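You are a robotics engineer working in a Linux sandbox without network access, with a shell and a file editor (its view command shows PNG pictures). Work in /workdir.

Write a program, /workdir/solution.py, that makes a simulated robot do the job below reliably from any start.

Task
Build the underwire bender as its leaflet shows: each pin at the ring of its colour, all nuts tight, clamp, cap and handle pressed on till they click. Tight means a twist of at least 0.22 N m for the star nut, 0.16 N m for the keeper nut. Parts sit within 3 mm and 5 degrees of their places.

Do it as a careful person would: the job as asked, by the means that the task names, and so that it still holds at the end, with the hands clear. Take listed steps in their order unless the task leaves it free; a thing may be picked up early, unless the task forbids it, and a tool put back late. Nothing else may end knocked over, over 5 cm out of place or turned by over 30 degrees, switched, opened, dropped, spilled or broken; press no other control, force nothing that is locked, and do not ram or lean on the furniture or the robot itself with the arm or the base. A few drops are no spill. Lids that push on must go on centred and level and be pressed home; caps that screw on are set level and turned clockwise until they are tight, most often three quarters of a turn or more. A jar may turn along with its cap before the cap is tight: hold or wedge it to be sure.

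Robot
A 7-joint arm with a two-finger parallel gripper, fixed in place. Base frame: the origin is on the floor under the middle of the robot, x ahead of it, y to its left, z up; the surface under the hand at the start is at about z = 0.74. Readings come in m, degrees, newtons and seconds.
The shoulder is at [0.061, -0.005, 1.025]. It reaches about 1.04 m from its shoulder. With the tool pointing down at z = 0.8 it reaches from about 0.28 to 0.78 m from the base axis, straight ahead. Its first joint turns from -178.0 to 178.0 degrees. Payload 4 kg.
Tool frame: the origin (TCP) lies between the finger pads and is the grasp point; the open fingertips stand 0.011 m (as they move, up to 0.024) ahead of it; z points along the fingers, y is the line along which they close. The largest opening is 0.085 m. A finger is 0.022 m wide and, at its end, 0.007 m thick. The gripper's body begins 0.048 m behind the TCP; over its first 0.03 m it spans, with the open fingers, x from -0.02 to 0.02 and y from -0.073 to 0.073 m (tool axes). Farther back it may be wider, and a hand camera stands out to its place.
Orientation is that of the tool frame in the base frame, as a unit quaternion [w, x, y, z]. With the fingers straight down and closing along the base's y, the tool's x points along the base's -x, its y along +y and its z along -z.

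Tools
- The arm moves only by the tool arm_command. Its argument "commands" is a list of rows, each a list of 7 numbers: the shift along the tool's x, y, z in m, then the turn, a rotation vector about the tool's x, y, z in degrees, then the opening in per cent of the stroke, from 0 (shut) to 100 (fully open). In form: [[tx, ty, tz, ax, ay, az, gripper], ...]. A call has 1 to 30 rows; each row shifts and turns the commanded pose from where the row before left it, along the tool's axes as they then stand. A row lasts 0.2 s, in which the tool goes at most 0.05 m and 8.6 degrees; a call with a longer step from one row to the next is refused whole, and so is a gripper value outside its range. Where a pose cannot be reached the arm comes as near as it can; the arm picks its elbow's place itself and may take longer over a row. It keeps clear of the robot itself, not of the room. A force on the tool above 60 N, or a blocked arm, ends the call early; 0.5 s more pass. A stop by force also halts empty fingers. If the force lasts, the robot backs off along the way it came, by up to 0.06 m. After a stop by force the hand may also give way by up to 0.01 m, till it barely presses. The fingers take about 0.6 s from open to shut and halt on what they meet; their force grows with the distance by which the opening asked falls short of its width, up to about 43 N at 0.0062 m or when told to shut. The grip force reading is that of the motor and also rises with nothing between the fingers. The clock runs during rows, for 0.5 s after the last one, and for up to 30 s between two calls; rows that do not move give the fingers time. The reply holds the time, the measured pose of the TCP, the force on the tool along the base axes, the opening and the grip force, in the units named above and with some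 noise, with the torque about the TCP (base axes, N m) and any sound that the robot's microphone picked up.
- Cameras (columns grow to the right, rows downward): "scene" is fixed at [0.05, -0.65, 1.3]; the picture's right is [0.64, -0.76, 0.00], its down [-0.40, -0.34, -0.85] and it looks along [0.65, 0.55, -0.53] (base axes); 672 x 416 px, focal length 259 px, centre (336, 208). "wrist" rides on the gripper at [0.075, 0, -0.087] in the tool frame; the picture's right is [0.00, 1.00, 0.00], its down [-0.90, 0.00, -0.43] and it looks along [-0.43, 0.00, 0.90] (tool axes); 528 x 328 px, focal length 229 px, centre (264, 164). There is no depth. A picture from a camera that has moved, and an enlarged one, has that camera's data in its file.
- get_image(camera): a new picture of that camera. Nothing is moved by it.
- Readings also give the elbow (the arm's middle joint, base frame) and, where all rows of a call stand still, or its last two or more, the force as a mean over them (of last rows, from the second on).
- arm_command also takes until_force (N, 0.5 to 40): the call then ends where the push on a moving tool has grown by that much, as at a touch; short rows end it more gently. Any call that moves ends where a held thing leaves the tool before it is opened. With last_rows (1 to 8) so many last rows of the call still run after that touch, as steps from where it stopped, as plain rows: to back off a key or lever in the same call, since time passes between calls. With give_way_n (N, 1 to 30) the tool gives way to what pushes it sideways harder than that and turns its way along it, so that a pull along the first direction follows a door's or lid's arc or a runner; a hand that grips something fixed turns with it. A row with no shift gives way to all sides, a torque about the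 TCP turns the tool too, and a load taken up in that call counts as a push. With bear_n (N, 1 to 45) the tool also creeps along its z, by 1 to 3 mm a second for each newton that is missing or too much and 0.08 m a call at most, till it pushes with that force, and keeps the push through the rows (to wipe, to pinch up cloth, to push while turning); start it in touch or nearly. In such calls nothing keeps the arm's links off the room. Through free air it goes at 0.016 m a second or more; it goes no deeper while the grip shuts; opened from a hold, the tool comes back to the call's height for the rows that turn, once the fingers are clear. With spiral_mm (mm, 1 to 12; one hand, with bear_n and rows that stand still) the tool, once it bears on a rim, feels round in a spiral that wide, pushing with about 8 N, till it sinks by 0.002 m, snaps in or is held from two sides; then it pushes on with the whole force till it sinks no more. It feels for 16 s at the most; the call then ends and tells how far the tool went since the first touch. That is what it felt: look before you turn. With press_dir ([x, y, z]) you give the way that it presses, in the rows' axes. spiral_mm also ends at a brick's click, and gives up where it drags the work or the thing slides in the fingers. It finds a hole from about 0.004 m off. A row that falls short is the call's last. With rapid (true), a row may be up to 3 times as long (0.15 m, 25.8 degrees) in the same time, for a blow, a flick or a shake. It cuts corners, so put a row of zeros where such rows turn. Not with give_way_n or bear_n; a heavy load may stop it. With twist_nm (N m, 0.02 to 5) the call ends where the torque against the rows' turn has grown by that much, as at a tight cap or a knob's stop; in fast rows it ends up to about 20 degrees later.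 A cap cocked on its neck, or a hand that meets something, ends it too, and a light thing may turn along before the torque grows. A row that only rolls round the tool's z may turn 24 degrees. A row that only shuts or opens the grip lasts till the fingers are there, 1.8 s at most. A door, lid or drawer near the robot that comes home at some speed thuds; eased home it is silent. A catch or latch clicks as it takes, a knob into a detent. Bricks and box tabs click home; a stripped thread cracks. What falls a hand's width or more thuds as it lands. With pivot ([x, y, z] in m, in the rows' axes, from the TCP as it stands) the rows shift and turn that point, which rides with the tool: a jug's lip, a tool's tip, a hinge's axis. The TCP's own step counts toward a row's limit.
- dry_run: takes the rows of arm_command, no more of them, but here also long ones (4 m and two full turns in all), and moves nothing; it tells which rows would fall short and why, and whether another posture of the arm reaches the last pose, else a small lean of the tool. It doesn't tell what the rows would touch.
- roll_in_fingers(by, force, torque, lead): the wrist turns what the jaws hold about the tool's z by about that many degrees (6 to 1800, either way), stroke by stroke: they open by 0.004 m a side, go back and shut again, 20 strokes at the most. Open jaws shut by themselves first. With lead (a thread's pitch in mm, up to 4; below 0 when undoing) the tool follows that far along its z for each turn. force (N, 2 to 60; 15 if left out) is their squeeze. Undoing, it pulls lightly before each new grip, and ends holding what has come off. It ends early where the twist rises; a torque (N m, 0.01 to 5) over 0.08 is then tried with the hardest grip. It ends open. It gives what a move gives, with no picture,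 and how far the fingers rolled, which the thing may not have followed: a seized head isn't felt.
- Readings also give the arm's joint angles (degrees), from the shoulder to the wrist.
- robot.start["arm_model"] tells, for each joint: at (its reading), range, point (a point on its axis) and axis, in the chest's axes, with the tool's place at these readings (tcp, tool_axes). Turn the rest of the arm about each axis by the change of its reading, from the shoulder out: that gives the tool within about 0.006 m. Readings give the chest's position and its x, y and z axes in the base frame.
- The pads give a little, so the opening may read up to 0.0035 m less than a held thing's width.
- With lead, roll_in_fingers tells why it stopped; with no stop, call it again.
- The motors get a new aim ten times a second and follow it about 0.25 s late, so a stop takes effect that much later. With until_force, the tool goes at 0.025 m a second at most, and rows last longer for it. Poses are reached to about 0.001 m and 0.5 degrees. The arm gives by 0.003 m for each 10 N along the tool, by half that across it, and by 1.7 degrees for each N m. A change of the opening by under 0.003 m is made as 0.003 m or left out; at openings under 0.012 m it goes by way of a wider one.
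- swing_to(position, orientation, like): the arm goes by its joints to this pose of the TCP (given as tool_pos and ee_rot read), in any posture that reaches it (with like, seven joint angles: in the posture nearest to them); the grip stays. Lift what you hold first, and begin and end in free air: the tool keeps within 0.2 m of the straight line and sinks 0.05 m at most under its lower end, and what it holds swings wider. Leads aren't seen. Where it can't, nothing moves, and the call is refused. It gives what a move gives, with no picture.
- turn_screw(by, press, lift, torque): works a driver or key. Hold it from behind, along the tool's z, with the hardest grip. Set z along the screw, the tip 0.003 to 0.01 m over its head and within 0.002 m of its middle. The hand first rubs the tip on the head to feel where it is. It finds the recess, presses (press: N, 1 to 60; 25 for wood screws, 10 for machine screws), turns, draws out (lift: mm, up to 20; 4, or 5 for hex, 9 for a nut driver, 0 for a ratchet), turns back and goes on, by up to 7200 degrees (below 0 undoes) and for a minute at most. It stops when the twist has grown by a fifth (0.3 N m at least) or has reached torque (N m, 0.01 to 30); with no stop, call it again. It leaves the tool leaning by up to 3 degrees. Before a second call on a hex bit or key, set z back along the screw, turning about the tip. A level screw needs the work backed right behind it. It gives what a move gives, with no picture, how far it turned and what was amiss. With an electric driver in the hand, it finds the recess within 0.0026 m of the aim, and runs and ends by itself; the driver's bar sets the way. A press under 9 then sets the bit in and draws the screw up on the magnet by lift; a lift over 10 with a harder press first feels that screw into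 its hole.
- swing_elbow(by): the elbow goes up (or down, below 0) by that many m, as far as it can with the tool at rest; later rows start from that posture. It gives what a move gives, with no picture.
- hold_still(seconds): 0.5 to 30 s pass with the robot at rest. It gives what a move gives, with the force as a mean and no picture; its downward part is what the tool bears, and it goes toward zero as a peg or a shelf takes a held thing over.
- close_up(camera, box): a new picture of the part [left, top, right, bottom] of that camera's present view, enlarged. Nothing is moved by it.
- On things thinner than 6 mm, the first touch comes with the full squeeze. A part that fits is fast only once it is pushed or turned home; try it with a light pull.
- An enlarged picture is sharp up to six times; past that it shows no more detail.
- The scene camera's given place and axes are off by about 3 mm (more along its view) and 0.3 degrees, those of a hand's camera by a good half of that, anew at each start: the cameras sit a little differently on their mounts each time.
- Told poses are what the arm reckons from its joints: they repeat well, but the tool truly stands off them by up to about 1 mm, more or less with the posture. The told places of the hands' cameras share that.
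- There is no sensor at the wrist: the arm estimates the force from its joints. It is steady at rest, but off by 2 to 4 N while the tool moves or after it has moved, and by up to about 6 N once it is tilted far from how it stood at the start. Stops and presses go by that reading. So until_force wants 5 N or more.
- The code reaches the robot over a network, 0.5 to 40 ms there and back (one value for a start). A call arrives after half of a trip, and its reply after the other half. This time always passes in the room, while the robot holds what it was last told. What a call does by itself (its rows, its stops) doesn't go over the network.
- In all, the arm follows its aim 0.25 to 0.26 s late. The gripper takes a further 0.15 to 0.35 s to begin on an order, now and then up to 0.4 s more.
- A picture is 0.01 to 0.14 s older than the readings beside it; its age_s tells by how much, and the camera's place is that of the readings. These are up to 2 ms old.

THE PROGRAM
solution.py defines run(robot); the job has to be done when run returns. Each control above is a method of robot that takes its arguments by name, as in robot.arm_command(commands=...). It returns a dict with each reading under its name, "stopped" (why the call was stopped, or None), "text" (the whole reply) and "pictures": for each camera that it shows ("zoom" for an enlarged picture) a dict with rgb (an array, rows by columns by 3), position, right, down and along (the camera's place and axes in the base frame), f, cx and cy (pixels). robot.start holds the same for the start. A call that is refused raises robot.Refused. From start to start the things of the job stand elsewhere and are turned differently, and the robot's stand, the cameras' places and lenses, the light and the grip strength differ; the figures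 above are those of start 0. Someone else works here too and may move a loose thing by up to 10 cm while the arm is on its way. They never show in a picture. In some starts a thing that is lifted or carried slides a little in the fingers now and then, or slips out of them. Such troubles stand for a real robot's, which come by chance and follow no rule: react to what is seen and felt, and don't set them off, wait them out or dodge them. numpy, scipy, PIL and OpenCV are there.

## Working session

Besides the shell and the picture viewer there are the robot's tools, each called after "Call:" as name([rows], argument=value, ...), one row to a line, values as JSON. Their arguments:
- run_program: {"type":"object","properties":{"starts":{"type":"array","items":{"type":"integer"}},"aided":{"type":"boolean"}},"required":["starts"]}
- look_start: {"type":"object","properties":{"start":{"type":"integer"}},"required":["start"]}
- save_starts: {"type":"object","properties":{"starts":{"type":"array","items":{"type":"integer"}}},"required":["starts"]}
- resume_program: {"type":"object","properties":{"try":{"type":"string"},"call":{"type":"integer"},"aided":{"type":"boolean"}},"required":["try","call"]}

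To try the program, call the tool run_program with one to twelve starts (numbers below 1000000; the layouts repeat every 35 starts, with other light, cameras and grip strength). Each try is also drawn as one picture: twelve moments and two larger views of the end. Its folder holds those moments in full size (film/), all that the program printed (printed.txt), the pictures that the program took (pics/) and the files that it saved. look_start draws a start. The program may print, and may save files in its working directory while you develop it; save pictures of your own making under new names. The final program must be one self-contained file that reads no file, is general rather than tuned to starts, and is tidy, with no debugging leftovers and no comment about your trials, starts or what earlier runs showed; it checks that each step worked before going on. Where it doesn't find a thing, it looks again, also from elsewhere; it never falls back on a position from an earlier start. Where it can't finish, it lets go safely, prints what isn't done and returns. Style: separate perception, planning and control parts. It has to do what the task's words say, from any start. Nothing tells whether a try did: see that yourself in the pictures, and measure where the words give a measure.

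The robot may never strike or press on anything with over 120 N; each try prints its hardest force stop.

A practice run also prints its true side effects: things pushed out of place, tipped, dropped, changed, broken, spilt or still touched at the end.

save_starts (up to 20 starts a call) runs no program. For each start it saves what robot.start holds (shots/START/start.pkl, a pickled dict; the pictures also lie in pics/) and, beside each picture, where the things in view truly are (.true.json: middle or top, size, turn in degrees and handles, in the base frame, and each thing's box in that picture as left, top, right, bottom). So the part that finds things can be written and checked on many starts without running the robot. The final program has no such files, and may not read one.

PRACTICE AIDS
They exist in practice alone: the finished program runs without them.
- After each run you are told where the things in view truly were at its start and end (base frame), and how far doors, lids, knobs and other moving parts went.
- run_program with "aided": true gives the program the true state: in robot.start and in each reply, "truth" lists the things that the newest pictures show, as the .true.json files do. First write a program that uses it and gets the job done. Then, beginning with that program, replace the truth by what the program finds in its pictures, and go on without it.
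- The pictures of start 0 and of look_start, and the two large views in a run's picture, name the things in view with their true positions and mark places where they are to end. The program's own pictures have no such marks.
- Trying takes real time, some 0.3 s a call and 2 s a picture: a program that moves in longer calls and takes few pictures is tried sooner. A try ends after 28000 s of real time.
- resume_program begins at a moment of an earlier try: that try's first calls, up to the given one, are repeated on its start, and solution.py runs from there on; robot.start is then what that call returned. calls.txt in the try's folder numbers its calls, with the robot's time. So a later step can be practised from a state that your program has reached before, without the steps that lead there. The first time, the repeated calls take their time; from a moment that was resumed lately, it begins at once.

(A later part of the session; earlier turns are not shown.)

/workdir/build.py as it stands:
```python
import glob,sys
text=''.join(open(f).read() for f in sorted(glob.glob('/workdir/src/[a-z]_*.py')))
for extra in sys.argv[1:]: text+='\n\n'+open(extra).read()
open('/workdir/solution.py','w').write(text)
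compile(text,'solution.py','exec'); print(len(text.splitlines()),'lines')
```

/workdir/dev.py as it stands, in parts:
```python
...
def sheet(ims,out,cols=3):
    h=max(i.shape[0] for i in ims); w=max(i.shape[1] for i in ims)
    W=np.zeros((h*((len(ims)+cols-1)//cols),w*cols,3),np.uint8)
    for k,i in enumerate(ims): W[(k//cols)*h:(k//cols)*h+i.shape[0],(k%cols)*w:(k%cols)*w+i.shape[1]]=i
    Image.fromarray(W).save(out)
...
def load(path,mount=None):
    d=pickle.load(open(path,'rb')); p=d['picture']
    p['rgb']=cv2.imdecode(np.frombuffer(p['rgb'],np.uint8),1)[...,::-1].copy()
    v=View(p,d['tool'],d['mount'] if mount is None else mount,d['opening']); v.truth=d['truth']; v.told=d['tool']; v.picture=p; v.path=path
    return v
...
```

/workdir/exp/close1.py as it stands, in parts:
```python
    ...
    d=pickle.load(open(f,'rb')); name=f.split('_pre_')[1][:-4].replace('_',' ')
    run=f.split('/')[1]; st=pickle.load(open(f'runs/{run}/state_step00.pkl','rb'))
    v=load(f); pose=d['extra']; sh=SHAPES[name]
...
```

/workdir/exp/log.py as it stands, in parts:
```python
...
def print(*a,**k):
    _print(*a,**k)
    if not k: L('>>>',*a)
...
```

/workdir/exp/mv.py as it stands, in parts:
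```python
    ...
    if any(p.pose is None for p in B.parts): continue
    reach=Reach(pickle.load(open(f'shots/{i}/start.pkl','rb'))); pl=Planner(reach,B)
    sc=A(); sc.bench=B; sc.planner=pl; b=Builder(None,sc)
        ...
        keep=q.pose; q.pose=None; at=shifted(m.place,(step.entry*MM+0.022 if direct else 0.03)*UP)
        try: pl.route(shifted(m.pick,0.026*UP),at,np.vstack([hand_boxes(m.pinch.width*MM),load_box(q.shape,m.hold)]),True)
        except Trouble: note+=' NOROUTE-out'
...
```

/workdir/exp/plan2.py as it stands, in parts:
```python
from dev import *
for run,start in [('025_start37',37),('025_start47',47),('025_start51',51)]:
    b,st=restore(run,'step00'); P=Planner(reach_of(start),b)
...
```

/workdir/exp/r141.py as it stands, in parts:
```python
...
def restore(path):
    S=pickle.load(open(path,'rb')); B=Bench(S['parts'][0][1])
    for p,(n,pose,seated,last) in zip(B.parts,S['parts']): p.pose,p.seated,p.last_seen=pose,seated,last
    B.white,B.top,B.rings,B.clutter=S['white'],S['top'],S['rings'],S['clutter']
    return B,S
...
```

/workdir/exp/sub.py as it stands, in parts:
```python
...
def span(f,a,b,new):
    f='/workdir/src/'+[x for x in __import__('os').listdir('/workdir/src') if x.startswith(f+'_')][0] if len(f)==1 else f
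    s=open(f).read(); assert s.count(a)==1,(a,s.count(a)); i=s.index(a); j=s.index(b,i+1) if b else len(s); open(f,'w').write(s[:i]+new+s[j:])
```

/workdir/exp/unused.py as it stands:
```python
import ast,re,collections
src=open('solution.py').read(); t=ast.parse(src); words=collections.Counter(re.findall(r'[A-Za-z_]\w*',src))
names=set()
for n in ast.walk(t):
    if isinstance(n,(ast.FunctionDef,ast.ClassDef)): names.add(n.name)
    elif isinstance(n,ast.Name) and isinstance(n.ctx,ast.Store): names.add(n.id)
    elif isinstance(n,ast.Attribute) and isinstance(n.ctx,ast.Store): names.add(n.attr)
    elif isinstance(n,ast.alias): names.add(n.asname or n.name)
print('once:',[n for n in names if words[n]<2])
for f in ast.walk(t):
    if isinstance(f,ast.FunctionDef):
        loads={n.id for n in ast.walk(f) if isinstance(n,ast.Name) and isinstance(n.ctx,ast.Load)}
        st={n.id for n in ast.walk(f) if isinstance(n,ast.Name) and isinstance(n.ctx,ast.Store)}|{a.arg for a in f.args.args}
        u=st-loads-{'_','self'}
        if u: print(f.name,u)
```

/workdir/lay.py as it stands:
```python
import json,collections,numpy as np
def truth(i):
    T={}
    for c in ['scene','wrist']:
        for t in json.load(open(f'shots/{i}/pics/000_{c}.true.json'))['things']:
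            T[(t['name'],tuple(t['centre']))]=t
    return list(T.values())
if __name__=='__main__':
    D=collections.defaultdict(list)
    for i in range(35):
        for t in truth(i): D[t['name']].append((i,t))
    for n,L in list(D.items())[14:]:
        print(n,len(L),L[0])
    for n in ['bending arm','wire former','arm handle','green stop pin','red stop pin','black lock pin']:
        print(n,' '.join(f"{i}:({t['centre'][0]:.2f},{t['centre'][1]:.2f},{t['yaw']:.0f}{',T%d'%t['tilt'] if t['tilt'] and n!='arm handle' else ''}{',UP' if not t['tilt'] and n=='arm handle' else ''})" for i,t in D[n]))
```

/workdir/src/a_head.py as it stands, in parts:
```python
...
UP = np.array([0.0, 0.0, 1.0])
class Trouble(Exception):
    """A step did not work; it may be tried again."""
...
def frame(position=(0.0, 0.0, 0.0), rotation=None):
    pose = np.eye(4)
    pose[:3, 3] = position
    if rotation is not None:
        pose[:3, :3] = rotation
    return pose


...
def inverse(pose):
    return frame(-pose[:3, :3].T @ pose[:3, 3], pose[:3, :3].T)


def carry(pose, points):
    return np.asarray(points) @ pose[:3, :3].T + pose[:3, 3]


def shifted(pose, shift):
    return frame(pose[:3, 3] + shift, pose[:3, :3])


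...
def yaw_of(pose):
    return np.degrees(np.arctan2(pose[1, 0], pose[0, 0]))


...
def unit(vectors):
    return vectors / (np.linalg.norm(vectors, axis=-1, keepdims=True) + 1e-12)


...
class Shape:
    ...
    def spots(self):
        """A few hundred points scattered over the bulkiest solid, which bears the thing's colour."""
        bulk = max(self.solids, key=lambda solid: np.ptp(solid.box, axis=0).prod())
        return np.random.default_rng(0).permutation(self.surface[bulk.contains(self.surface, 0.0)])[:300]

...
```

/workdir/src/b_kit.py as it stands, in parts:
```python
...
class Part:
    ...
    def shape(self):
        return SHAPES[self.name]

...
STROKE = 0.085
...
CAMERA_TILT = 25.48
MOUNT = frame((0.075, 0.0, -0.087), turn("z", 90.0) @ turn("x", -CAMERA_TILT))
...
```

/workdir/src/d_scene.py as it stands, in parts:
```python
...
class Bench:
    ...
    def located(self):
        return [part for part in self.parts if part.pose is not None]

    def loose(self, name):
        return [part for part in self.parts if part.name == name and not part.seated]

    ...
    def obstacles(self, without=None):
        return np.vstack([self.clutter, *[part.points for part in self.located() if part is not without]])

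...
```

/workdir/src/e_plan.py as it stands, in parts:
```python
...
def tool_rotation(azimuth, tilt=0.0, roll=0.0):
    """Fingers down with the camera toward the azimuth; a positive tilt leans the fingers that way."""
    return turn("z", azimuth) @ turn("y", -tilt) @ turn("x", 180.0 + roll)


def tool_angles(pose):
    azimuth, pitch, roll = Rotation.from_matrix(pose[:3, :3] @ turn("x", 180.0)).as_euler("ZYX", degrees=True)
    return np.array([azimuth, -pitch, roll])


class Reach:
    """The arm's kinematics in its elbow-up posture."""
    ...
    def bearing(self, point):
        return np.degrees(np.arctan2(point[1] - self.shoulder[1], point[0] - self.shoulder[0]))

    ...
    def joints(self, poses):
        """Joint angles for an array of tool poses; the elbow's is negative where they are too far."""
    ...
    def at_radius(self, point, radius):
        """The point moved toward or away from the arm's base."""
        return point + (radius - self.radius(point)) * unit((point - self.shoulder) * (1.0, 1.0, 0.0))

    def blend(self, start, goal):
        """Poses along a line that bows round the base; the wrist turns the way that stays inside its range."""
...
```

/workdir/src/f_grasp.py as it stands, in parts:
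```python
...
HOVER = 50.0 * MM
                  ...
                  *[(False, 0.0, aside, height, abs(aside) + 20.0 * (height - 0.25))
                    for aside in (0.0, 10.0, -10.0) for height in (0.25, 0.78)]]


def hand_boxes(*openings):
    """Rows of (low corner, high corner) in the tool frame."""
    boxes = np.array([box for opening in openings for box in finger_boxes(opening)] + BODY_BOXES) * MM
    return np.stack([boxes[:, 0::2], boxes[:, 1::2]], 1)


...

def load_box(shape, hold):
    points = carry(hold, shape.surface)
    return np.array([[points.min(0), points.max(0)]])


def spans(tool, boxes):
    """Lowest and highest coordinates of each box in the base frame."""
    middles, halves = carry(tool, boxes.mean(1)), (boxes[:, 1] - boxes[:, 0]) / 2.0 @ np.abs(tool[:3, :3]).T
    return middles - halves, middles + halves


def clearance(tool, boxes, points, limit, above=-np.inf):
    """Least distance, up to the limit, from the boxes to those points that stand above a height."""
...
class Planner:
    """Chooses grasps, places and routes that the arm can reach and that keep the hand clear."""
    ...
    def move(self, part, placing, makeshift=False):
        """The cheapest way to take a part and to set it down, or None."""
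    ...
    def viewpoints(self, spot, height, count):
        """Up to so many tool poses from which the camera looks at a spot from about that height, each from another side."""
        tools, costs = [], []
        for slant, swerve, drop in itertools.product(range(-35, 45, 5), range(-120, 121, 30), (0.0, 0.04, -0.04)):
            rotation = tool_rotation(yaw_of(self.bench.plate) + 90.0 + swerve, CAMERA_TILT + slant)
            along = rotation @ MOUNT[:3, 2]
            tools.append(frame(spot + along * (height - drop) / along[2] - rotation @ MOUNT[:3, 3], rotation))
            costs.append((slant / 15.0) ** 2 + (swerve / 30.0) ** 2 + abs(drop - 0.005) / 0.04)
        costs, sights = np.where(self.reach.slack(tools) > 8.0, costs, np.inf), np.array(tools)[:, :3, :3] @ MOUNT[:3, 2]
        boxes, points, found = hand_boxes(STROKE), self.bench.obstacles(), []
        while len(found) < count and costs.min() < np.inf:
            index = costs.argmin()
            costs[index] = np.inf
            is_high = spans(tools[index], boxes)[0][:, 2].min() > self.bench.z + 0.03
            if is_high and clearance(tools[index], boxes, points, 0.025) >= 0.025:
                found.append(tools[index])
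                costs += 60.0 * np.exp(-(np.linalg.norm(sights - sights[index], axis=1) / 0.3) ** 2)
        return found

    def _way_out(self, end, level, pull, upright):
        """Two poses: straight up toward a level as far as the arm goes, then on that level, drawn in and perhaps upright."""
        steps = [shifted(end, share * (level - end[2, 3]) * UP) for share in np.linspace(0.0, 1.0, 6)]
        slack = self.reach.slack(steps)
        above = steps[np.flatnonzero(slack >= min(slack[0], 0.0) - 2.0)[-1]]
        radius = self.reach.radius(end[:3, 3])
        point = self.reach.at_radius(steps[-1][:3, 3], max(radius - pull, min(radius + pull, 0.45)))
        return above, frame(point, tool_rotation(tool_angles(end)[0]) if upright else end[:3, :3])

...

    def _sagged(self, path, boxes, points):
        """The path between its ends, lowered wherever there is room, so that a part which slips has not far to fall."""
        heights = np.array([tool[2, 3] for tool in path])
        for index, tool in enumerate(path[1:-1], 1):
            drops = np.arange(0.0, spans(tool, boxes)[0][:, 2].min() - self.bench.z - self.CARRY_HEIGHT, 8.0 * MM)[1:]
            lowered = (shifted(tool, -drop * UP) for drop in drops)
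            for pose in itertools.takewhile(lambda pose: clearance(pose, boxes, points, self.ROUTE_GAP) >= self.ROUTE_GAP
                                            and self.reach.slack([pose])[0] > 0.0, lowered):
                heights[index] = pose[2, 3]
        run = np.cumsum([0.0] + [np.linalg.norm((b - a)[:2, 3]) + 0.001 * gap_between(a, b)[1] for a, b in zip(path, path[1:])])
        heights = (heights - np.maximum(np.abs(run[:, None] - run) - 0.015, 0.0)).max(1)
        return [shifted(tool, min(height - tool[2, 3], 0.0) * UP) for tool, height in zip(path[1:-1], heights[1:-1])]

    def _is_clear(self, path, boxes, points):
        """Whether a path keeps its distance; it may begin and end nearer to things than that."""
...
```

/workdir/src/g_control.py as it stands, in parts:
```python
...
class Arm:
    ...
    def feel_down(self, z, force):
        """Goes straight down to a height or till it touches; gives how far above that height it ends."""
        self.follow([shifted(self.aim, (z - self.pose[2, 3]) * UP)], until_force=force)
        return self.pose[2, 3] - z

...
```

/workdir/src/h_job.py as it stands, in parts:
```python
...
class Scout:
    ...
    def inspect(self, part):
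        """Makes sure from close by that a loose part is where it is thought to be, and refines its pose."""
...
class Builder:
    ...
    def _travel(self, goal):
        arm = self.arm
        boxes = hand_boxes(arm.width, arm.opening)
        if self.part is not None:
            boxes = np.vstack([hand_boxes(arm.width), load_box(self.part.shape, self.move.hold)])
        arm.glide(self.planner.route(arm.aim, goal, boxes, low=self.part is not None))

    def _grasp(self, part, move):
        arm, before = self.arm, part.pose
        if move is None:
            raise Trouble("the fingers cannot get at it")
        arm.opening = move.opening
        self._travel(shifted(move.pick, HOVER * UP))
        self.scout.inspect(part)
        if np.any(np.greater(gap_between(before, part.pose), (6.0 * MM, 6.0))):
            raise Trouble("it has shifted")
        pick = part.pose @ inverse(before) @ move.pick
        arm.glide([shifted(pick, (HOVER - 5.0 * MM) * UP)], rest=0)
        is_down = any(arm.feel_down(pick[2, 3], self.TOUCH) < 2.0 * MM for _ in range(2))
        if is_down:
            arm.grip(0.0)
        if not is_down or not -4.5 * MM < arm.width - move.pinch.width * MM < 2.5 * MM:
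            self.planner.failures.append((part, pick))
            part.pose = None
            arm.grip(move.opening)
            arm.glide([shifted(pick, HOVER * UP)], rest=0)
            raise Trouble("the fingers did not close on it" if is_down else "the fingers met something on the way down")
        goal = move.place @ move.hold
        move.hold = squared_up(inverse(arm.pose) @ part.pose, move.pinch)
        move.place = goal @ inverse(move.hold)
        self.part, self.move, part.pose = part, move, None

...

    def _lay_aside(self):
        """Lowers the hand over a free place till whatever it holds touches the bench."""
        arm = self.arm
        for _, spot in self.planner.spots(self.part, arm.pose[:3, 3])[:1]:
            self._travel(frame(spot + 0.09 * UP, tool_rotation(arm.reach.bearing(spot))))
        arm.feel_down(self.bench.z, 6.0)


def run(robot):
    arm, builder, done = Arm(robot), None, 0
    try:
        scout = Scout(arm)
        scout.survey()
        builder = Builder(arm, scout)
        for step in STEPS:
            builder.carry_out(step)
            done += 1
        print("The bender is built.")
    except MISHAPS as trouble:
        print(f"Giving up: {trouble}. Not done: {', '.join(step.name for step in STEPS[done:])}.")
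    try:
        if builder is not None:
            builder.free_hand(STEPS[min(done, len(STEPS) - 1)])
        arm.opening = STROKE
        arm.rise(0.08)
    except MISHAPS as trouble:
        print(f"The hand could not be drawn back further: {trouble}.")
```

```bash
cd /workdir; cat > exp/e1.py <<'EOF'
from exp.sub import *
span('f','    def _way_out(self','    def _sagged(', '''    def _way_out(self, end, level, pull, aside, upright):
        """Two poses: straight up toward a level as far as the arm goes, then on that level, drawn in, aside, perhaps upright."""
        steps = [shifted(end, share * (level - end[2, 3]) * UP) for share in np.linspace(0.0, 1.0, 6)]
        slack = self.reach.slack(steps)
        above = steps[np.flatnonzero(slack >= min(slack[0], 0.0) - 2.0)[-1]]
        radius = self.reach.radius(end[:3, 3])
        point = steps[-1][:3, 3] + aside * unit(np.cross(UP, end[:3, 3] - self.reach.shoulder))
        point = self.reach.at_radius(point, max(radius - pull, min(radius + pull, 0.45)))
        return above, frame(point, tool_rotation(tool_angles(end)[0]) if upright else end[:3, :3])

    def route(self, start, goal, boxes, low=False):
        """Waypoints up, across and down, as straight as keeps the hand and its load clear; a low route follows the ground."""
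        points, least_slack = self.bench.obstacles(), min(0.0, self.reach.slack([start, goal]).min()) - 4.0
        hang = min(spans(frame(rotation=end[:3, :3]), boxes)[0][:, 2].min() for end in (start, goal))
        lowest = max(start[2, 3], goal[2, 3], self.bench.z + self.ROUTE_GAP - hang)
        for rise, *way in DETOURS:
            out, back = (self._way_out(end, lowest + rise, *way) for end in (start, goal))
            corners = [*out, *back[::-1]]
            path = corners[:1] + [pose for a, b in zip(corners, corners[1:])
                                  if not np.allclose(a, b) for pose in self.reach.blend(a, b)]
            if self.reach.slack(path).min() > least_slack and self._is_clear(path, boxes, points):
                return [*(self._sagged([start, *path, goal], boxes, points) if low else path), goal]
        raise Trouble("there is no clear way for the hand")

''')
sub('f','''                    for aside in (0.0, 10.0, -10.0) for height in (0.25, 0.78)]]
''','''                    for aside in (0.0, 10.0, -10.0) for height in (0.25, 0.78)]]
# How far a route rises, draws in toward the base and goes aside, and whether the hand is put upright; the shortest first.
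DETOURS = sorted(itertools.product((0.0, 0.015, 0.03, 0.05, 0.08, 0.12, 0.2), (0.0, 0.05, 0.1, 0.2, 0.3),
                                   (0.0, 0.05, -0.05, 0.12, -0.12), (False, True)),
                 key=lambda way: way[0] + 0.7 * way[1] + 4.0 * abs(way[2]) + 0.03 * way[3])
''')
EOF
python3 -m exp.e1; export OMP_NUM_THREADS=1 OPENBLAS_NUM_THREADS=1; (timeout 560 python3 -m exp.mv 2 100 far > exp/mv2.txt 2>&1 &); time python3 -m exp.r141; sleep 400; cat exp/mv2.txt
```

```text
plate [0.62 0.09 0.76] -90.0523632838541 former [0.78 0.41 0.75] -149.01650975025666 leaflet [0.84 0.12 0.87] 7299
-30 wire former True 43 [-10.  45.  -0.] [0.84 0.4  0.78] ok slack [10. 10. 10.  8.  1.] clear [4, 4, 15, 21, 18]
-20 wire former True 36 [-10.  45.  -0.] [0.84 0.4  0.78] ok slack [ 9. 10.  9.  7. -0.] clear [6, 6, 15, 23, 19]
-10 wire former True 34 [-10.  45.  -0.] [0.84 0.41 0.78] ok slack [ 8.  9.  9.  6. -1.] clear [8, 8, 17, 25, 21]
0 wire former True 35 [-10.  45.  -0.] [0.84 0.41 0.78] ok slack [ 8.  9.  8.  6. -2.] clear [10, 10, 18, 26, 22]
10 wire former True 35 [180. -40.  -0.] [0.84 0.41 0.78] ok slack [15. 15. 15. 12.  5.] clear [5, 5, 5, 28, 27]
20 wire former False 32 [180. -40.  -0.] [0.84 0.41 0.78] ok slack [15. 15. 15. 12.  5.] clear [6, 6, 7, 29, 29]
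30 wire former True 46 [30. 35. -0.] [0.84 0.41 0.78] ok slack [20. 20. 19. 15.  9.] clear [2, 0, 0, 0, 14]
plate [0.62 0.09 0.76] -90.06126500531101 former [0.78 0.41 0.75] -148.20169470523282 leaflet [0.83 0.12 0.87] 6861
-30 wire former False 52 [-10.  55.  -0.] [0.84 0.4  0.77] ok slack [23. 24. 25. 25. 23.] clear [7, 11, 21, 23, 19]
-20 wire former True 34 [-10.  45.  -0.] [0.84 0.4  0.78] ok slack [ 9.  9.  9.  7. -0.] clear [7, 7, 15, 24, 20]
-10 wire former True 33 [-10.  45.  -0.] [0.84 0.41 0.78] ok slack [ 8.  9.  9.  6. -1.] clear [9, 9, 17, 26, 22]
0 wire former True 35 [-10.  45.  -0.] [0.84 0.41 0.78] ok slack [ 8.  9.  8.  6. -2.] clear [11, 11, 18, 27, 23]
10 wire former True 31 [180. -40.  -0.] [0.84 0.41 0.78] ok slack [15. 15. 15. 12.  5.] clear [6, 6, 6, 28, 28]
20 wire former True 47 [30. 35. -0.] [0.84 0.41 0.78] ok slack [20. 19. 18. 15.  8.] clear [2, 0, 0, 0, 13]
30 wire former True 42 [30. 35. -0.] [0.84 0.41 0.78] ok slack [20. 20. 19. 16.  9.] clear [2, 0, 0, 0, 15]
10 028_start67 arm handle [215.1 242.1  -3.6] r 0.76  shove S39 D0 22s
41 031_start115 arm handle [355.6 250.8  -3.9] r 0.89  VIEWS0 S33 D0 3s
48 025_start54 arm handle [223.1 202.7  -3.7] r 0.82  shove S37 D0 43s
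53 031_start124 arm handle [308.7 272.   -3.4] r 0.91  VIEWS0 S28 D0 4s
55 030_start102 arm handle [200.2 237.6  -3.2] r 0.75  FAIL 22s
70 030_start104 arm handle [267.7 273.9  -3.4] r 0.79  VIEWS1 S32 S30 D0 8s
77 030_start100 arm handle [227.  235.7  -4.1] r 0.70  FAIL 38s
real	0m45.055s
user	0m44.226s
sys	0m0.143s
```

```bash
cd /workdir; cat exp/mv2.txt | tail -3; cat > exp/v0.py <<'EOF'
from exp.r141 import *
for run,i,xy in(('031_start115',10,(355.6,250.8)),('031_start124',19,(308.7,272)),('030_start104',34,(267.7,273.9)),('025_start51',16,(246.9,257.7))):
    B,S=restore(f'runs/{run}/state_step00.pkl'); reach=Reach(pickle.load(open(f'shots/{i}/start.pkl','rb'))); pl=Planner(reach,B)
    spot=carry(B.origin,(xy[0]/1e3,xy[1]/1e3,0.012)); height=0.18; boxes,points=hand_boxes(STROKE),B.obstacles()
    print(run,'leaflet',pf(B,B.parts[1].middle),'r',reach.radius(spot),'bearing',reach.bearing(spot)-yaw_of(B.plate)-90)
    for slant in range(0,65,5):
        row=''
        for swerve in range(-120,121,30):
            for drop in(0.04,0,-0.04):
                rotation=tool_rotation(yaw_of(B.plate)+90+swerve,CAMERA_TILT+slant); al=rotation@MOUNT[:3,2]
                t=frame(spot+al*(height-drop)/al[2]-rotation@MOUNT[:3,3],rotation); sl=reach.slack([t])[0]
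                row+='.' if sl<=2 else 'c' if clearance(t,boxes,points,0.025)<0.025 else 'h' if spans(t,boxes)[0][:,2].min()<=B.z+0.03 else 'O' if sl>8 else 'o'
            row+=' '
        print(slant,row)
EOF
python3 -m exp.v0; sed -n 1,60p src/b_kit.py | grep -n -i -E "body|camera|leaflet" ; grep -n -E "BODY_BOXES|CAMERA_TILT" src/*.py | head; grep -n -A6 "^BODY_BOXES" src/*.py
```

```text
55 030_start102 arm handle [200.2 237.6  -3.2] r 0.75  FAIL 22s
70 030_start104 arm handle [267.7 273.9  -3.4] r 0.79  VIEWS1 S32 S30 D0 8s
77 030_start100 arm handle [227.  235.7  -4.1] r 0.70  FAIL 38s
031_start115 leaflet [-12.5 243.3 116.1] r 0.8851445260102055 bearing -14.03198059586019
0 ... ... ... ... ... ... ... ... ... 
5 ... ... ... ccc ccc ... ... ... ... 
10 ... ... ... ccc ccc ... ... ... ... 
15 ... ... ... ccc ccc .cc ... ... ... 
20 ... ... .cc ccc ccc ccc ... ... ... 
25 ... ... ccc cco ccc ccc ... ... ... 
30 ... ... ccc ... ... ccc ... ... ... 
35 ... ... ccc ... ... ccc ... ... ... 
40 ... ... ccc ... ... ccc ... ... ... 
45 ... ... ccc ... ... ccc ... ... ... 
50 ... ... ccO ... ... ccc ... ... ... 
55 ... ... ccO ... ... ccO ... ... ... 
60 ... ... ccO ... ... cOO ... ... ... 
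031_start124 leaflet [-17.5 246.5 116.7] r 0.9072923331316685 bearing -13.865543358719691
0 ... ... ... ... ... ... ... ... ... 
5 ... ... ... ccc ccc ... ... ... ... 
10 ... ... ... ccc ccc ... ... ... ... 
15 ... ... ... ccc ccc ... ... ... ... 
20 ... ... ... ccc ccc ..c ... ... ... 
25 ... ... ..c cco ccc .cc ... ... ... 
30 ... ... .cc ... ... ccc ... ... ... 
35 ... ... ccc ... ... ccc ... ... ... 
40 ... ... ccc ... ... ccc ... ... ... 
45 ... ... ccc ... ... ccc ... ... ... 
50 ... ... ccc ... ... ccc ... ... ... 
55 ... ... ccO ... ... ccO ... ... ... 
60 ... ... ccO ... ... cOO ... ... ... 
030_start104 leaflet [-12.2 243.6 116.3] r 0.7858166009960025 bearing -5.5823958356232595
0 ... ... ccc ccc ccc ccO ... ... ... 
5 ... ... ccc ccc ccc ccc ... ... ... 
10 ... ... ccc ccc ..c ccc ccc ... ... 
15 ... ... ccc ccc ... ccc ccc ... ... 
20 ... ... ccc ccc ... ccc ccc ... ... 
25 ... ... ccc ..c ... ccc ccc ... ... 
30 ... ... ccc ... ... ccc ccc ... ... 
35 ... ... ccc ... ... ccc ccc ... ... 
40 ... ... ccc ... ... .cc ccc ... ... 
45 ... ... ccc ... ... ..c .c. ... ... 
50 ... ... ccc ... ... ... ... ... ... 
55 ... ... ccO ... ... ... ... ... ... 
60 ... ... ccO ... ... ... ... ... ... 
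025_start51 leaflet [  0.5 229.5 116.5] r 0.7933657788218325 bearing -15.016249697889435
0 ... ... ccc ccc ccc ccc ... ... ... 
5 ... ... ccc ccc ccc ccc ... ... ... 
10 ... ... ccc ccc ccc ccc ... ... ... 
15 ... ... ccc .cc .cc ccO ... ... ... 
20 ... ... ccc ..c ..c ccc ... ... ... 
25 ... ... ccc ... ... ccc ... ... ... 
30 ... ... ccc ... ... ccc ... ... ... 
35 ... ... ccc ... ... ccc ... ... ... 
40 ... ... ccc ... ... ccc ... ... ... 
45 ... ... ccc ... ... ccc ... ... ... 
50 ... ... ccc ... ... ccO ... ... ... 
55 ... ... ccO ... ... ccO ... ... ... 
60 ... ... ccO ... ... ccO ... ... ... 
22:# The base plate's frame: origin on its top at the centre post, x toward the lock hole, y toward the leaflet.
src/b_kit.py:191:CAMERA_TILT = 25.48
src/b_kit.py:192:MOUNT = frame((0.075, 0.0, -0.087), turn("z", 90.0) @ turn("x", -CAMERA_TILT))
src/b_kit.py:208:BODY_BOXES = [(-20.0, 20.0, -73.0, 73.0, -80.0, -48.0), (-42.0, 42.0, -42.0, 42.0, -320.0, -72.0),
src/c_vision.py:17:        self.screens = [(Shape(*[block(*box) for box in finger_boxes(opening) + BODY_BOXES[:1]]), self.tool)]
src/c_vision.py:61:        for box in finger_boxes(self.opening) + BODY_BOXES[:1]:
src/f_grasp.py:19:    boxes = np.array([box for opening in openings for box in finger_boxes(opening)] + BODY_BOXES) * MM
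src/f_grasp.py:162:        pads, body = bottoms[:-len(BODY_BOXES)].min(), bottoms[-len(BODY_BOXES):].min()
src/f_grasp.py:223:            drop = max(bottom + MM - spans(tool, boxes[:-len(BODY_BOXES)])[0][:, 2].min(), 0.0)
src/f_grasp.py:337:            while clearance(tool, boxes[:-len(BODY_BOXES)], own, 2.0 * MM) < (0.5 if drags else 2.0) * MM:
src/f_grasp.py:376:            rotation = tool_rotation(yaw_of(self.bench.plate) + 90.0 + swerve, CAMERA_TILT + slant)
src/b_kit.py:208:BODY_BOXES = [(-20.0, 20.0, -73.0, 73.0, -80.0, -48.0), (-42.0, 42.0, -42.0, 42.0, -320.0, -72.0),
src/b_kit.py-209-              (42.0, 100.0, -26.0, 26.0, -122.0, -72.0), (42.0, 92.0, -50.0, 50.0, -168.0, -122.0),
src/b_kit.py-210-              (-62.0, -42.0, -22.0, 22.0, -118.0, -70.0)]
src/b_kit.py-211-
```

```bash
cd /workdir; cat > exp/v1.py <<'EOF'
from exp.r141 import *
ims=[]
for run,xy in(('029_start86',(229.2,259.3)),('025_start51',(246.9,257.7)),('030_start102',(200.2,237.6)),('030_start100',(227,235.7))):
    B,S=restore(f'runs/{run}/state_step00.pkl'); im=np.full((330,600,3),255,np.uint8)
    def put(P,col=None):
        q=carry(inverse(B.origin),P)*1e3; q=q[np.argsort(q[:,2])]
        for x,y,z in q:
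            c=int(x+50); r=int(380-y)
            if 0<=r<328 and 0<=c<598: im[r:r+2,c:c+2]=col or (int(min(z,250)),0,255-int(min(z,250)))
    put(B.clutter)
    for p in B.located(): put(p.points,(0,160,0))
    cv2.polylines(im,[np.array([(x*1e3+50,380-y*1e3) for x,y,_ in carry(inverse(B.origin),B.top)],np.int32)],True,(0,0,0))
    cv2.circle(im,(int(xy[0]+50),int(380-xy[1])),6,(255,128,0),-1); ims.append(im)
sheet(ims,'v.png',2)
EOF
python3 -m exp.v1; cat exp/mv2.txt | tail -3
```

```text
55 030_start102 arm handle [200.2 237.6  -3.2] r 0.75  FAIL 22s
70 030_start104 arm handle [267.7 273.9  -3.4] r 0.79  VIEWS1 S32 S30 D0 8s
77 030_start100 arm handle [227.  235.7  -4.1] r 0.70  FAIL 38s
```

View /workdir/v.png

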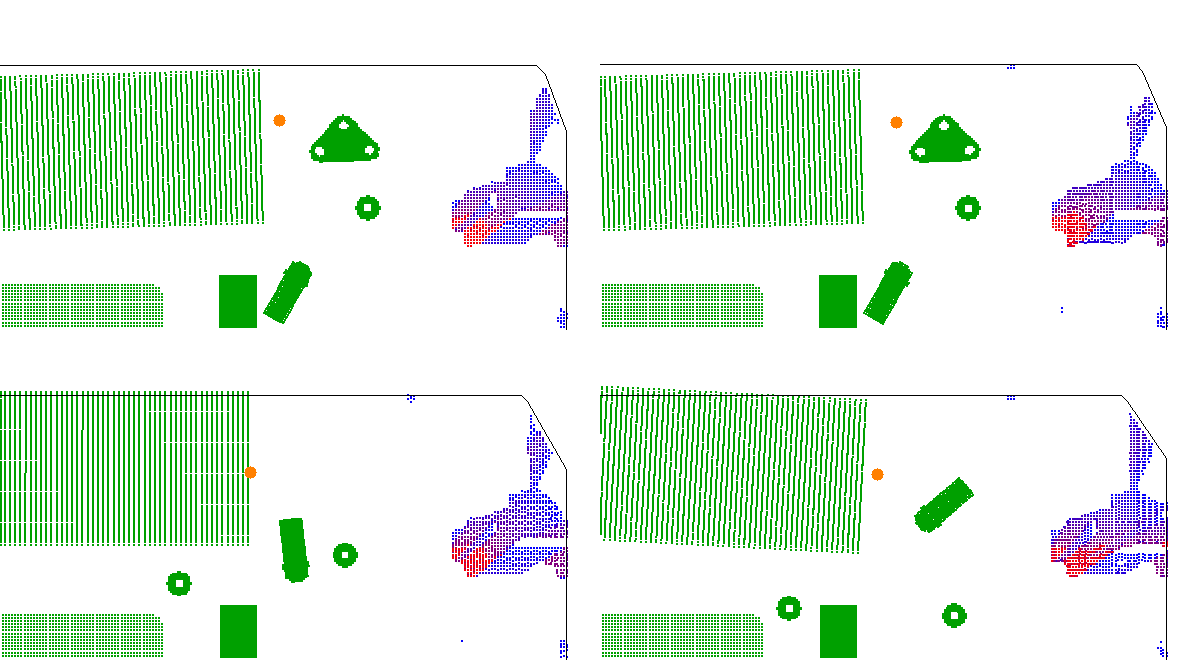

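```bash
cd /workdir; cat > exp/e1.py <<'EOF'
from exp.sub import *
sub('f','''        for slant, swerve, drop in itertools.product(range(-35, 45, 5), range(-120, 121, 30), (0.0, 0.04, -0.04)):
''','''        for slant, swerve, drop in itertools.product(range(-35, 45, 5), range(-120, 121, 30), (0.0, 0.04, -0.04, -0.1, -0.16)):
''')
sub('f','''            costs.append((slant / 15.0) ** 2 + (swerve / 30.0) ** 2 + abs(drop - 0.005) / 0.04)
''','''            costs.append((slant / 15.0) ** 2 + (swerve / 30.0) ** 2 + abs(drop - 0.005) / 0.04 + 100.0 * (drop < -0.05))
''')
sub('h','''        arm.opening = move.opening
        self._travel(shifted(move.pick, HOVER * UP))
        self.scout.inspect(part)
''','''        arm.opening = move.opening
        try:
            self._travel(shifted(move.pick, HOVER * UP))
        except Trouble:
            self.planner.failures.append((part, move.pick))
            raise
        self.scout.inspect(part)
''')
span('h','    def _lay_aside(self):','def run(robot)','''    def _lay_aside(self):
        """Lowers the hand, over a free place if one can be reached, till whatever it holds touches something."""
        arm = self.arm
        self.planner.failures.append((self.part, self.move.pick))
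        for _, spot in self.planner.spots(self.part, arm.pose[:3, 3]):
            with contextlib.suppress(Trouble):
                self._travel(frame(spot + 0.09 * UP, tool_rotation(arm.reach.bearing(spot))))
                break
        arm.feel_down(self.bench.z, 6.0)


''')
EOF
python3 -m exp.e1; export OMP_NUM_THREADS=1 OPENBLAS_NUM_THREADS=1; (timeout 570 python3 -m exp.mv 2 80 far > exp/mv2.txt 2>&1 &); timeout 570 python3 -m exp.mv 3 120 far > exp/mv3.txt 2>&1; cat exp/mv2.txt; echo; cat exp/mv3.txt
```

```text
10 028_start67 arm handle [215.1 242.1  -3.6] r 0.76  shove S39 D0 26s
48 025_start54 arm handle [223.1 202.7  -3.7] r 0.82  shove S37 D0 49s
55 030_start102 arm handle [200.2 237.6  -3.2] r 0.75  FAIL 28s
77 030_start100 arm handle [227.  235.7  -4.1] r 0.70  FAIL 35s
78 of 80 528s
98 of 100 533s

44 031_start115 arm handle [238.4 242.8  -3.9] r 0.86  shove S111 D0 43s
48 030_start102 guide roller [ 90.9 215.5  -8.9] r 0.72  FAIL 51s
72 025_start51 keeper plate [277.9 280.  -12.4] r 0.82  D23 NOROUTE-in NOROUTE-out 13s
88 028_start61 guide roller [-44.9 209.5  -9.1] r 0.77  FAIL 48s
```

```bash
cd /workdir; export OMP_NUM_THREADS=1 OPENBLAS_NUM_THREADS=1; (timeout 500 python3 -m exp.plan 0 > exp/p0.txt 2>&1 &); timeout 500 python3 -m exp.plan 1 > exp/p1.txt 2>&1; sleep 15; cat exp/p0.txt exp/p1.txt | cut -c1-200; python3 build.py; python3 exp/unused.py; awk 'length>130' solution.py; wc -l solution.py; diff sol_034.py solution.py
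```

```text
0 33s nut S2(10,10); cap S6(20,15)
2 41s nut S2(10,10)
4 24s arm [black lock pin] S1(-0,-0)
6 20s arm [black lock pin] S2(-0,-0); cap S7(20,15)
8 41s roller D25(10,10)
10 19s 
12 13s 
14 23s 
16 32s 
18 15s 
20 25s 
22 22s nut S2(10,10)
24 22s 
26 25s 
28 39s 
1 13s 
3 32s nut S2(10,10); nut S3(10,10)
5 22s arm [black lock pin] S1(-0,-0)
7 40s pin L120(-20,-30) D38(50,-40)
9 20s 
11 13s 
13 29s 
15 12s 
17 21s nut S3(10,10); roller D25(10,10)
19 33s pin L75(-0,-0) D37(50,-40)
21 17s clamp S7(20,15)
23 21s 
25 22s arm [guide roller] S1(-0,-0); former NOROUTE
27 26s arm [black lock pin] S1(-0,-0); roller D46(10,10); nut S2(10,10)
29 12s 
31 24s 
33 31s nut S2(10,10); plate D28(-30,-30)
2393 lines
once: []
edges {'eye'}
2393 solution.py
1301a1302,1305
> # How far a route rises, draws in toward the base and goes aside, and whether the hand is put upright; the shortest first.
> DETOURS = sorted(itertools.product((0.0, 0.015, 0.03, 0.05, 0.08, 0.12, 0.2), (0.0, 0.05, 0.1, 0.2, 0.3),
>                                    (0.0, 0.05, -0.05, 0.12, -0.12), (False, True)),
>                  key=lambda way: way[0] + 0.7 * way[1] + 4.0 * abs(way[2]) + 0.03 * way[3])
1662c1666
<         for slant, swerve, drop in itertools.product(range(-35, 45, 5), range(-120, 121, 30), (0.0, 0.04, -0.04)):
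---
>         for slant, swerve, drop in itertools.product(range(-35, 45, 5), range(-120, 121, 30), (0.0, 0.04, -0.04, -0.1, -0.16)):
1666c1670
<             costs.append((slant / 15.0) ** 2 + (swerve / 30.0) ** 2 + abs(drop - 0.005) / 0.04)
---
>             costs.append((slant / 15.0) ** 2 + (swerve / 30.0) ** 2 + abs(drop - 0.005) / 0.04 + 100.0 * (drop < -0.05))
1678,1679c1682,1683
<     def _way_out(self, end, level, pull, upright):
<         """Two poses: straight up toward a level as far as the arm goes, then on that level, drawn in and perhaps upright."""
---
>     def _way_out(self, end, level, pull, aside, upright):
>         """Two poses: straight up toward a level as far as the arm goes, then on that level, drawn in, aside, perhaps upright."""
1684c1688,1689
<         point = self.reach.at_radius(steps[-1][:3, 3], max(radius - pull, min(radius + pull, 0.45)))
---
>         point = steps[-1][:3, 3] + aside * unit(np.cross(UP, end[:3, 3] - self.reach.shoulder))
>         point = self.reach.at_radius(point, max(radius - pull, min(radius + pull, 0.45)))
1692,1694c1697,1698
<         ways = itertools.product((0.0, 0.015, 0.03, 0.05, 0.08, 0.12, 0.2), (0.0, 0.05, 0.1, 0.2), (False, True))
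<         for rise, pull, upright in sorted(ways, key=lambda way: way[0] + 0.7 * way[1] + 0.03 * way[2]):
<             out, back = (self._way_out(end, lowest + rise, pull, upright) for end in (start, goal))
---
>         for rise, *way in DETOURS:
>             out, back = (self._way_out(end, lowest + rise, *way) for end in (start, goal))
2203c2207,2211
<         self._travel(shifted(move.pick, HOVER * UP))
---
>         try:
>             self._travel(shifted(move.pick, HOVER * UP))
>         except Trouble:
>             self.planner.failures.append((part, move.pick))
>             raise
2357c2365
<         """Lowers the hand over a free place till whatever it holds touches the bench."""
---
>         """Lowers the hand, over a free place if one can be reached, till whatever it holds touches something."""
2359,2360c2367,2371
<         for _, spot in self.planner.spots(self.part, arm.pose[:3, 3])[:1]:
<             self._travel(frame(spot + 0.09 * UP, tool_rotation(arm.reach.bearing(spot))))
---
>         self.planner.failures.append((self.part, self.move.pick))
>         for _, spot in self.planner.spots(self.part, arm.pose[:3, 3]):
>             with contextlib.suppress(Trouble):
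>                 self._travel(frame(spot + 0.09 * UP, tool_rotation(arm.reach.bearing(spot))))
>                 break
```

```bash
cd /workdir; cat > exp/n25.py <<'EOF'
import exp.plan as P, runpy, sys
from exp.plan import *
src=open('exp/plan.py').read().split("if __name__=='__main__':")[1]
old=Planner.route
def route(self,start,goal,boxes,low=False):
    try: return old(self,start,goal,boxes,low)
    except Trouble:
        B=self.bench; pts=B.obstacles()
        print('low',low,'start',pf(B,start[:3,3]),tool_angles(start).round(),'goal',pf(B,goal[:3,3]),tool_angles(goal).round(),'slack',self.reach.slack([start,goal]),'clear',[clearance(t,boxes,pts,0.03) for t in(start,goal)], 'r',self.reach.radius(start[:3,3]),self.reach.radius(goal[:3,3]))
        print([ (h,round(1e3*clearance(shifted(t,h*UP),boxes,pts,0.03))) for t in(start,goal) for h in(0,.02,.05,.1,.2)])
        print(self.reach.joints([start,goal]).round())
        raise
Planner.route=route
sys.argv=['x','0','25']
exec('if 1:'+src)
EOF
python3 -m exp.n25
```

```text
low True start [-266.8  179.4   47.4] [130. -20.  -0.] goal [ -2.9  -2.6 109.4] [132. -20.  -0.] slack [ 6.08 24.16] clear [0.0, 0.0028959065675735474] r 0.7328182693589996 0.4666689764205195
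[(0, 0), (0.02, 0), (0.05, 0), (0.1, 6), (0.2, 30), (0, 3), (0.02, 22), (0.05, 30), (0.1, 30), (0.2, 30)]
[[ 38.  76.   0.  20.  20.  84.  90.]
 [ 24.  30.   0. 107.  30.  40.  85.]]
25 31s arm [guide roller] S1(-0,-0); former NOROUTE
```

```bash
cd /workdir; sed -i 's/        print(self.reach.joints(\[start,goal\]).round())/        print("hand only",[ (h,round(1e3*clearance(shifted(start,h*UP),boxes[:-1],pts,0.03))) for h in(-.026,0,.02,.05,.1,.2)],[round(1e3*clearance(start,b[None],pts,0.03)) for b in boxes])/' exp/n25.py; python3 -m exp.n25 | tail -2; ls -d runs/*_start25 runs/*_start60 runs/*_start95; python3 - <<'EOF'
from exp.r141 import *
for f in glob.glob('runs/0[23]*_start95/state_step03.pkl')+glob.glob('runs/0[23]*_start60/state_step03.pkl')+glob.glob('runs/0[23]*_start25/state_step03.pkl'):
    B,S=restore(f); print(f,pf(B,B.parts[1].pose[:3,3]),yaw_of(inverse(B.plate)@B.parts[1].pose),pf(B,B.loose('wire former')[0].middle))
EOF
```

```text
hand only [(-0.026, 10), (0, 14), (0.02, 21), (0.05, 30), (0.1, 30), (0.2, 30)] [30, 30, 30, 30, 14, 19, 30, 30, 30, 30, 30, 30, 30, 0]
25 28s arm [guide roller] S1(-0,-0); former NOROUTE
runs/020_start25
runs/028_start60
runs/030_start95
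runs/030_start95/state_step03.pkl [ 40.3 175.9 -11.4] -0.17945337387714513 [-253.2  181.5   -5.1]
runs/020_start25/state_step03.pkl [ 40.5 176.2 -11.7] -0.22181783798342494 [-253.3  181.8   -5.4]
```

```bash
cd /workdir; cat > exp/e1.py <<'EOF'
from exp.sub import *
sub('f','''def load_box(shape, hold):
    points = carry(hold, shape.surface)
    return np.array([[points.min(0), points.max(0)]])
''','''def load_boxes(shape, hold):
    """Boxes in the tool frame round a held part, slice by slice."""
    points = carry(hold, shape.surface)
    return np.array([[piece.min(0), piece.max(0)] for piece in np.array_split(points[points[:, 0].argsort()], 4)])
''')
sub('h','load_box(','load_boxes(')
EOF
python3 -m exp.e1; sed -i 's/load_box(/load_boxes(/' exp/plan.py exp/mv.py exp/r141.py; export OMP_NUM_THREADS=1 OPENBLAS_NUM_THREADS=1; (timeout 500 python3 -m exp.mv 5 200 > exp/mv5.txt 2>&1 &); python3 -m exp.plan 0 25 1 7 19 27; python3 -m exp.r141 | cut -c1-90; sleep 200; cat exp/mv5.txt; python3 build.py exp/log.py
```

```text
25 23s arm [guide roller] S1(-0,-0); former NOROUTE
1 13s 
7 30s pin L120(-20,-30) D38(50,-40)
19 25s pin L75(-0,-0) D37(50,-40)
27 25s arm [black lock pin] S1(-0,-0); roller D46(10,10); nut S2(10,10)
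plate [0.62 0.09 0.76] -90.0523632838541 former [0.78 0.41 0.75] -149.01650975025666 leafl
-30 wire former True 43 [-10.  45.  -0.] [0.84 0.4  0.78] ok slack [10. 10. 10.  8.  1.] c
-20 wire former True 36 [-10.  45.  -0.] [0.84 0.4  0.78] ok slack [ 9. 10.  9.  7. -0.] c
-10 wire former True 34 [-10.  45.  -0.] [0.84 0.41 0.78] ok slack [ 8.  9.  9.  6. -1.] c
0 wire former True 35 [-10.  45.  -0.] [0.84 0.41 0.78] ok slack [ 8.  9.  8.  6. -2.] cle
10 wire former True 35 [180. -40.  -0.] [0.84 0.41 0.78] ok slack [15. 15. 15. 12.  5.] cl
20 wire former False 32 [180. -40.  -0.] [0.84 0.41 0.78] ok slack [15. 15. 15. 12.  5.] c
30 wire former True 46 [30. 35. -0.] [0.84 0.41 0.78] ok slack [20. 20. 19. 15.  9.] clear
plate [0.62 0.09 0.76] -90.06126500531101 former [0.78 0.41 0.75] -148.20169470523282 leaf
-30 wire former False 52 [-10.  55.  -0.] [0.84 0.4  0.77] ok slack [23. 24. 25. 25. 23.] 
-20 wire former True 34 [-10.  45.  -0.] [0.84 0.4  0.78] ok slack [ 9.  9.  9.  7. -0.] c
-10 wire former True 33 [-10.  45.  -0.] [0.84 0.41 0.78] ok slack [ 8.  9.  9.  6. -1.] c
0 wire former True 35 [-10.  45.  -0.] [0.84 0.41 0.78] ok slack [ 8.  9.  8.  6. -2.] cle
10 wire former True 31 [180. -40.  -0.] [0.84 0.41 0.78] ok slack [15. 15. 15. 12.  5.] cl
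20 wire former True 47 [30. 35. -0.] [0.84 0.41 0.78] ok slack [20. 19. 18. 15.  8.] clear
30 wire former True 42 [30. 35. -0.] [0.84 0.41 0.78] ok slack [20. 20. 19. 16.  9.] clear
80 031_start120 keeper plate [345.8 148.7 -12.1] r 0.63  shove D9 49s
86 031_start111 roller cap [-473.7  -38.2   -9.4] r 0.84  shove S6 D9 6s
2496 lines
```

```bash
cd /workdir; cat > exp/e1.py <<'EOF'
from exp.sub import *
sub('f','''def load_boxes(shape, hold):
    """Boxes in the tool frame round a held part, slice by slice."""
    points = carry(hold, shape.surface)
    return np.array([[piece.min(0), piece.max(0)] for piece in np.array_split(points[points[:, 0].argsort()], 4)])
''','''def load_box(shape, hold):
    points = carry(hold, shape.surface)
    return np.array([[points.min(0), points.max(0)]])
''')
sub('h','load_boxes(','load_box(')
EOF
python3 -m exp.e1; sed -i 's/load_boxes(/load_box(/' exp/plan.py exp/mv.py exp/r141.py; pkill -f exp.mv; cat exp/mv5.txt; python3 build.py exp/log.py
```

```text
80 031_start120 keeper plate [345.8 148.7 -12.1] r 0.63  shove D9 49s
86 031_start111 roller cap [-473.7  -38.2   -9.4] r 0.84  shove S6 D9 6s
2495 lines
```

Call:
run_program(starts=[141])

```text
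start 141: the program ran to its end; ended at 1615 s after 581 calls; force stops 0; side effects: none; picture: runs/035_start141/film.png
truly, at the start (base frame, m): thrust washer middle [0.49, 0.152, 0.744], turned 61.0 degrees; bending arm middle [0.526, 0.28, 0.757], turned 0.0 degrees; black lock pin middle [0.505, 0.03, 0.766], turned 12.0 degrees; green stop pin middle [0.659, -0.097, 0.78], turned -90.0 degrees; red stop pin middle [0.703, -0.097, 0.78], turned -90.0 degrees; wire former middle [0.777, 0.412, 0.751], turned -148.0 degrees; bending roller middle [0.497, 0.428, 0.747], turned -139.0 degrees; guide roller middle [0.482, -0.171, 0.747], turned -4.0 degrees; guide roller middle [0.687, -0.213, 0.747], turned 84.0 degrees; guide roller middle [0.536, -0.117, 0.747], turned 120.0 degrees; keeper plate middle [0.474, -0.063, 0.744], turned 76.0 degrees; star nut middle [0.591, 0.335, 0.749], turned -18.0 degrees; wire clamp middle [0.548, 0.381, 0.748], turned 82.0 degrees; roller cap middle [0.656, 0.402, 0.746], turned -79.0 degrees; arm handle middle [0.763, -0.227, 0.752], turned -11.0 degrees; keeper nut middle [0.602, -0.14, 0.749], turned -118.0 degrees
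truly, at the end (base frame, m): bending arm middle [0.62, 0.028, 0.781], turned -89.0 degrees; black lock pin middle [0.621, -0.006, 0.772], turned 57.0 degrees; green stop pin middle [0.693, 0.064, 0.762], turned -70.0 degrees; red stop pin middle [0.687, 0.13, 0.762], turned -70.0 degrees; wire former middle [0.619, 0.079, 0.785], turned -90.0 degrees; bending roller middle [0.62, 0.028, 0.781], turned -20.0 degrees; guide roller middle [0.58, 0.215, 0.78], turned 149.0 degrees; guide roller middle [0.554, 0.19, 0.78], turned 130.0 degrees; keeper plate middle [0.566, 0.19, 0.791], turned -90.0 degrees; star nut middle [0.619, 0.091, 0.805], turned -65.0 degrees; wire clamp middle [0.583, 0.097, 0.793], turned 12.0 degrees; roller cap middle [0.62, 0.028, 0.796], turned -68.0 degrees; arm handle middle [0.622, -0.04, 0.805], turned -130.0 degrees; keeper nut middle [0.58, 0.165, 0.804], turned 21.0 degrees; keeper nut middle [0.58, 0.215, 0.804], turned -24.0 degrees; underwire bender leaflet middle [0.854, 0.121, 0.873], turned -89.0 degrees
wire former: a free move fell short (stopped in row 2: the held thing left the tool; the commanded pose is now the measured one); trying again
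bending roller: a free move fell short (stopped in row 6: the held thing left the tool; the commanded pose is now the measured one); trying again
arm handle: a free move fell short (stopped in row 7: the held thing left the tool; the commanded pose is now the measured one); trying again
The bender is built.
```

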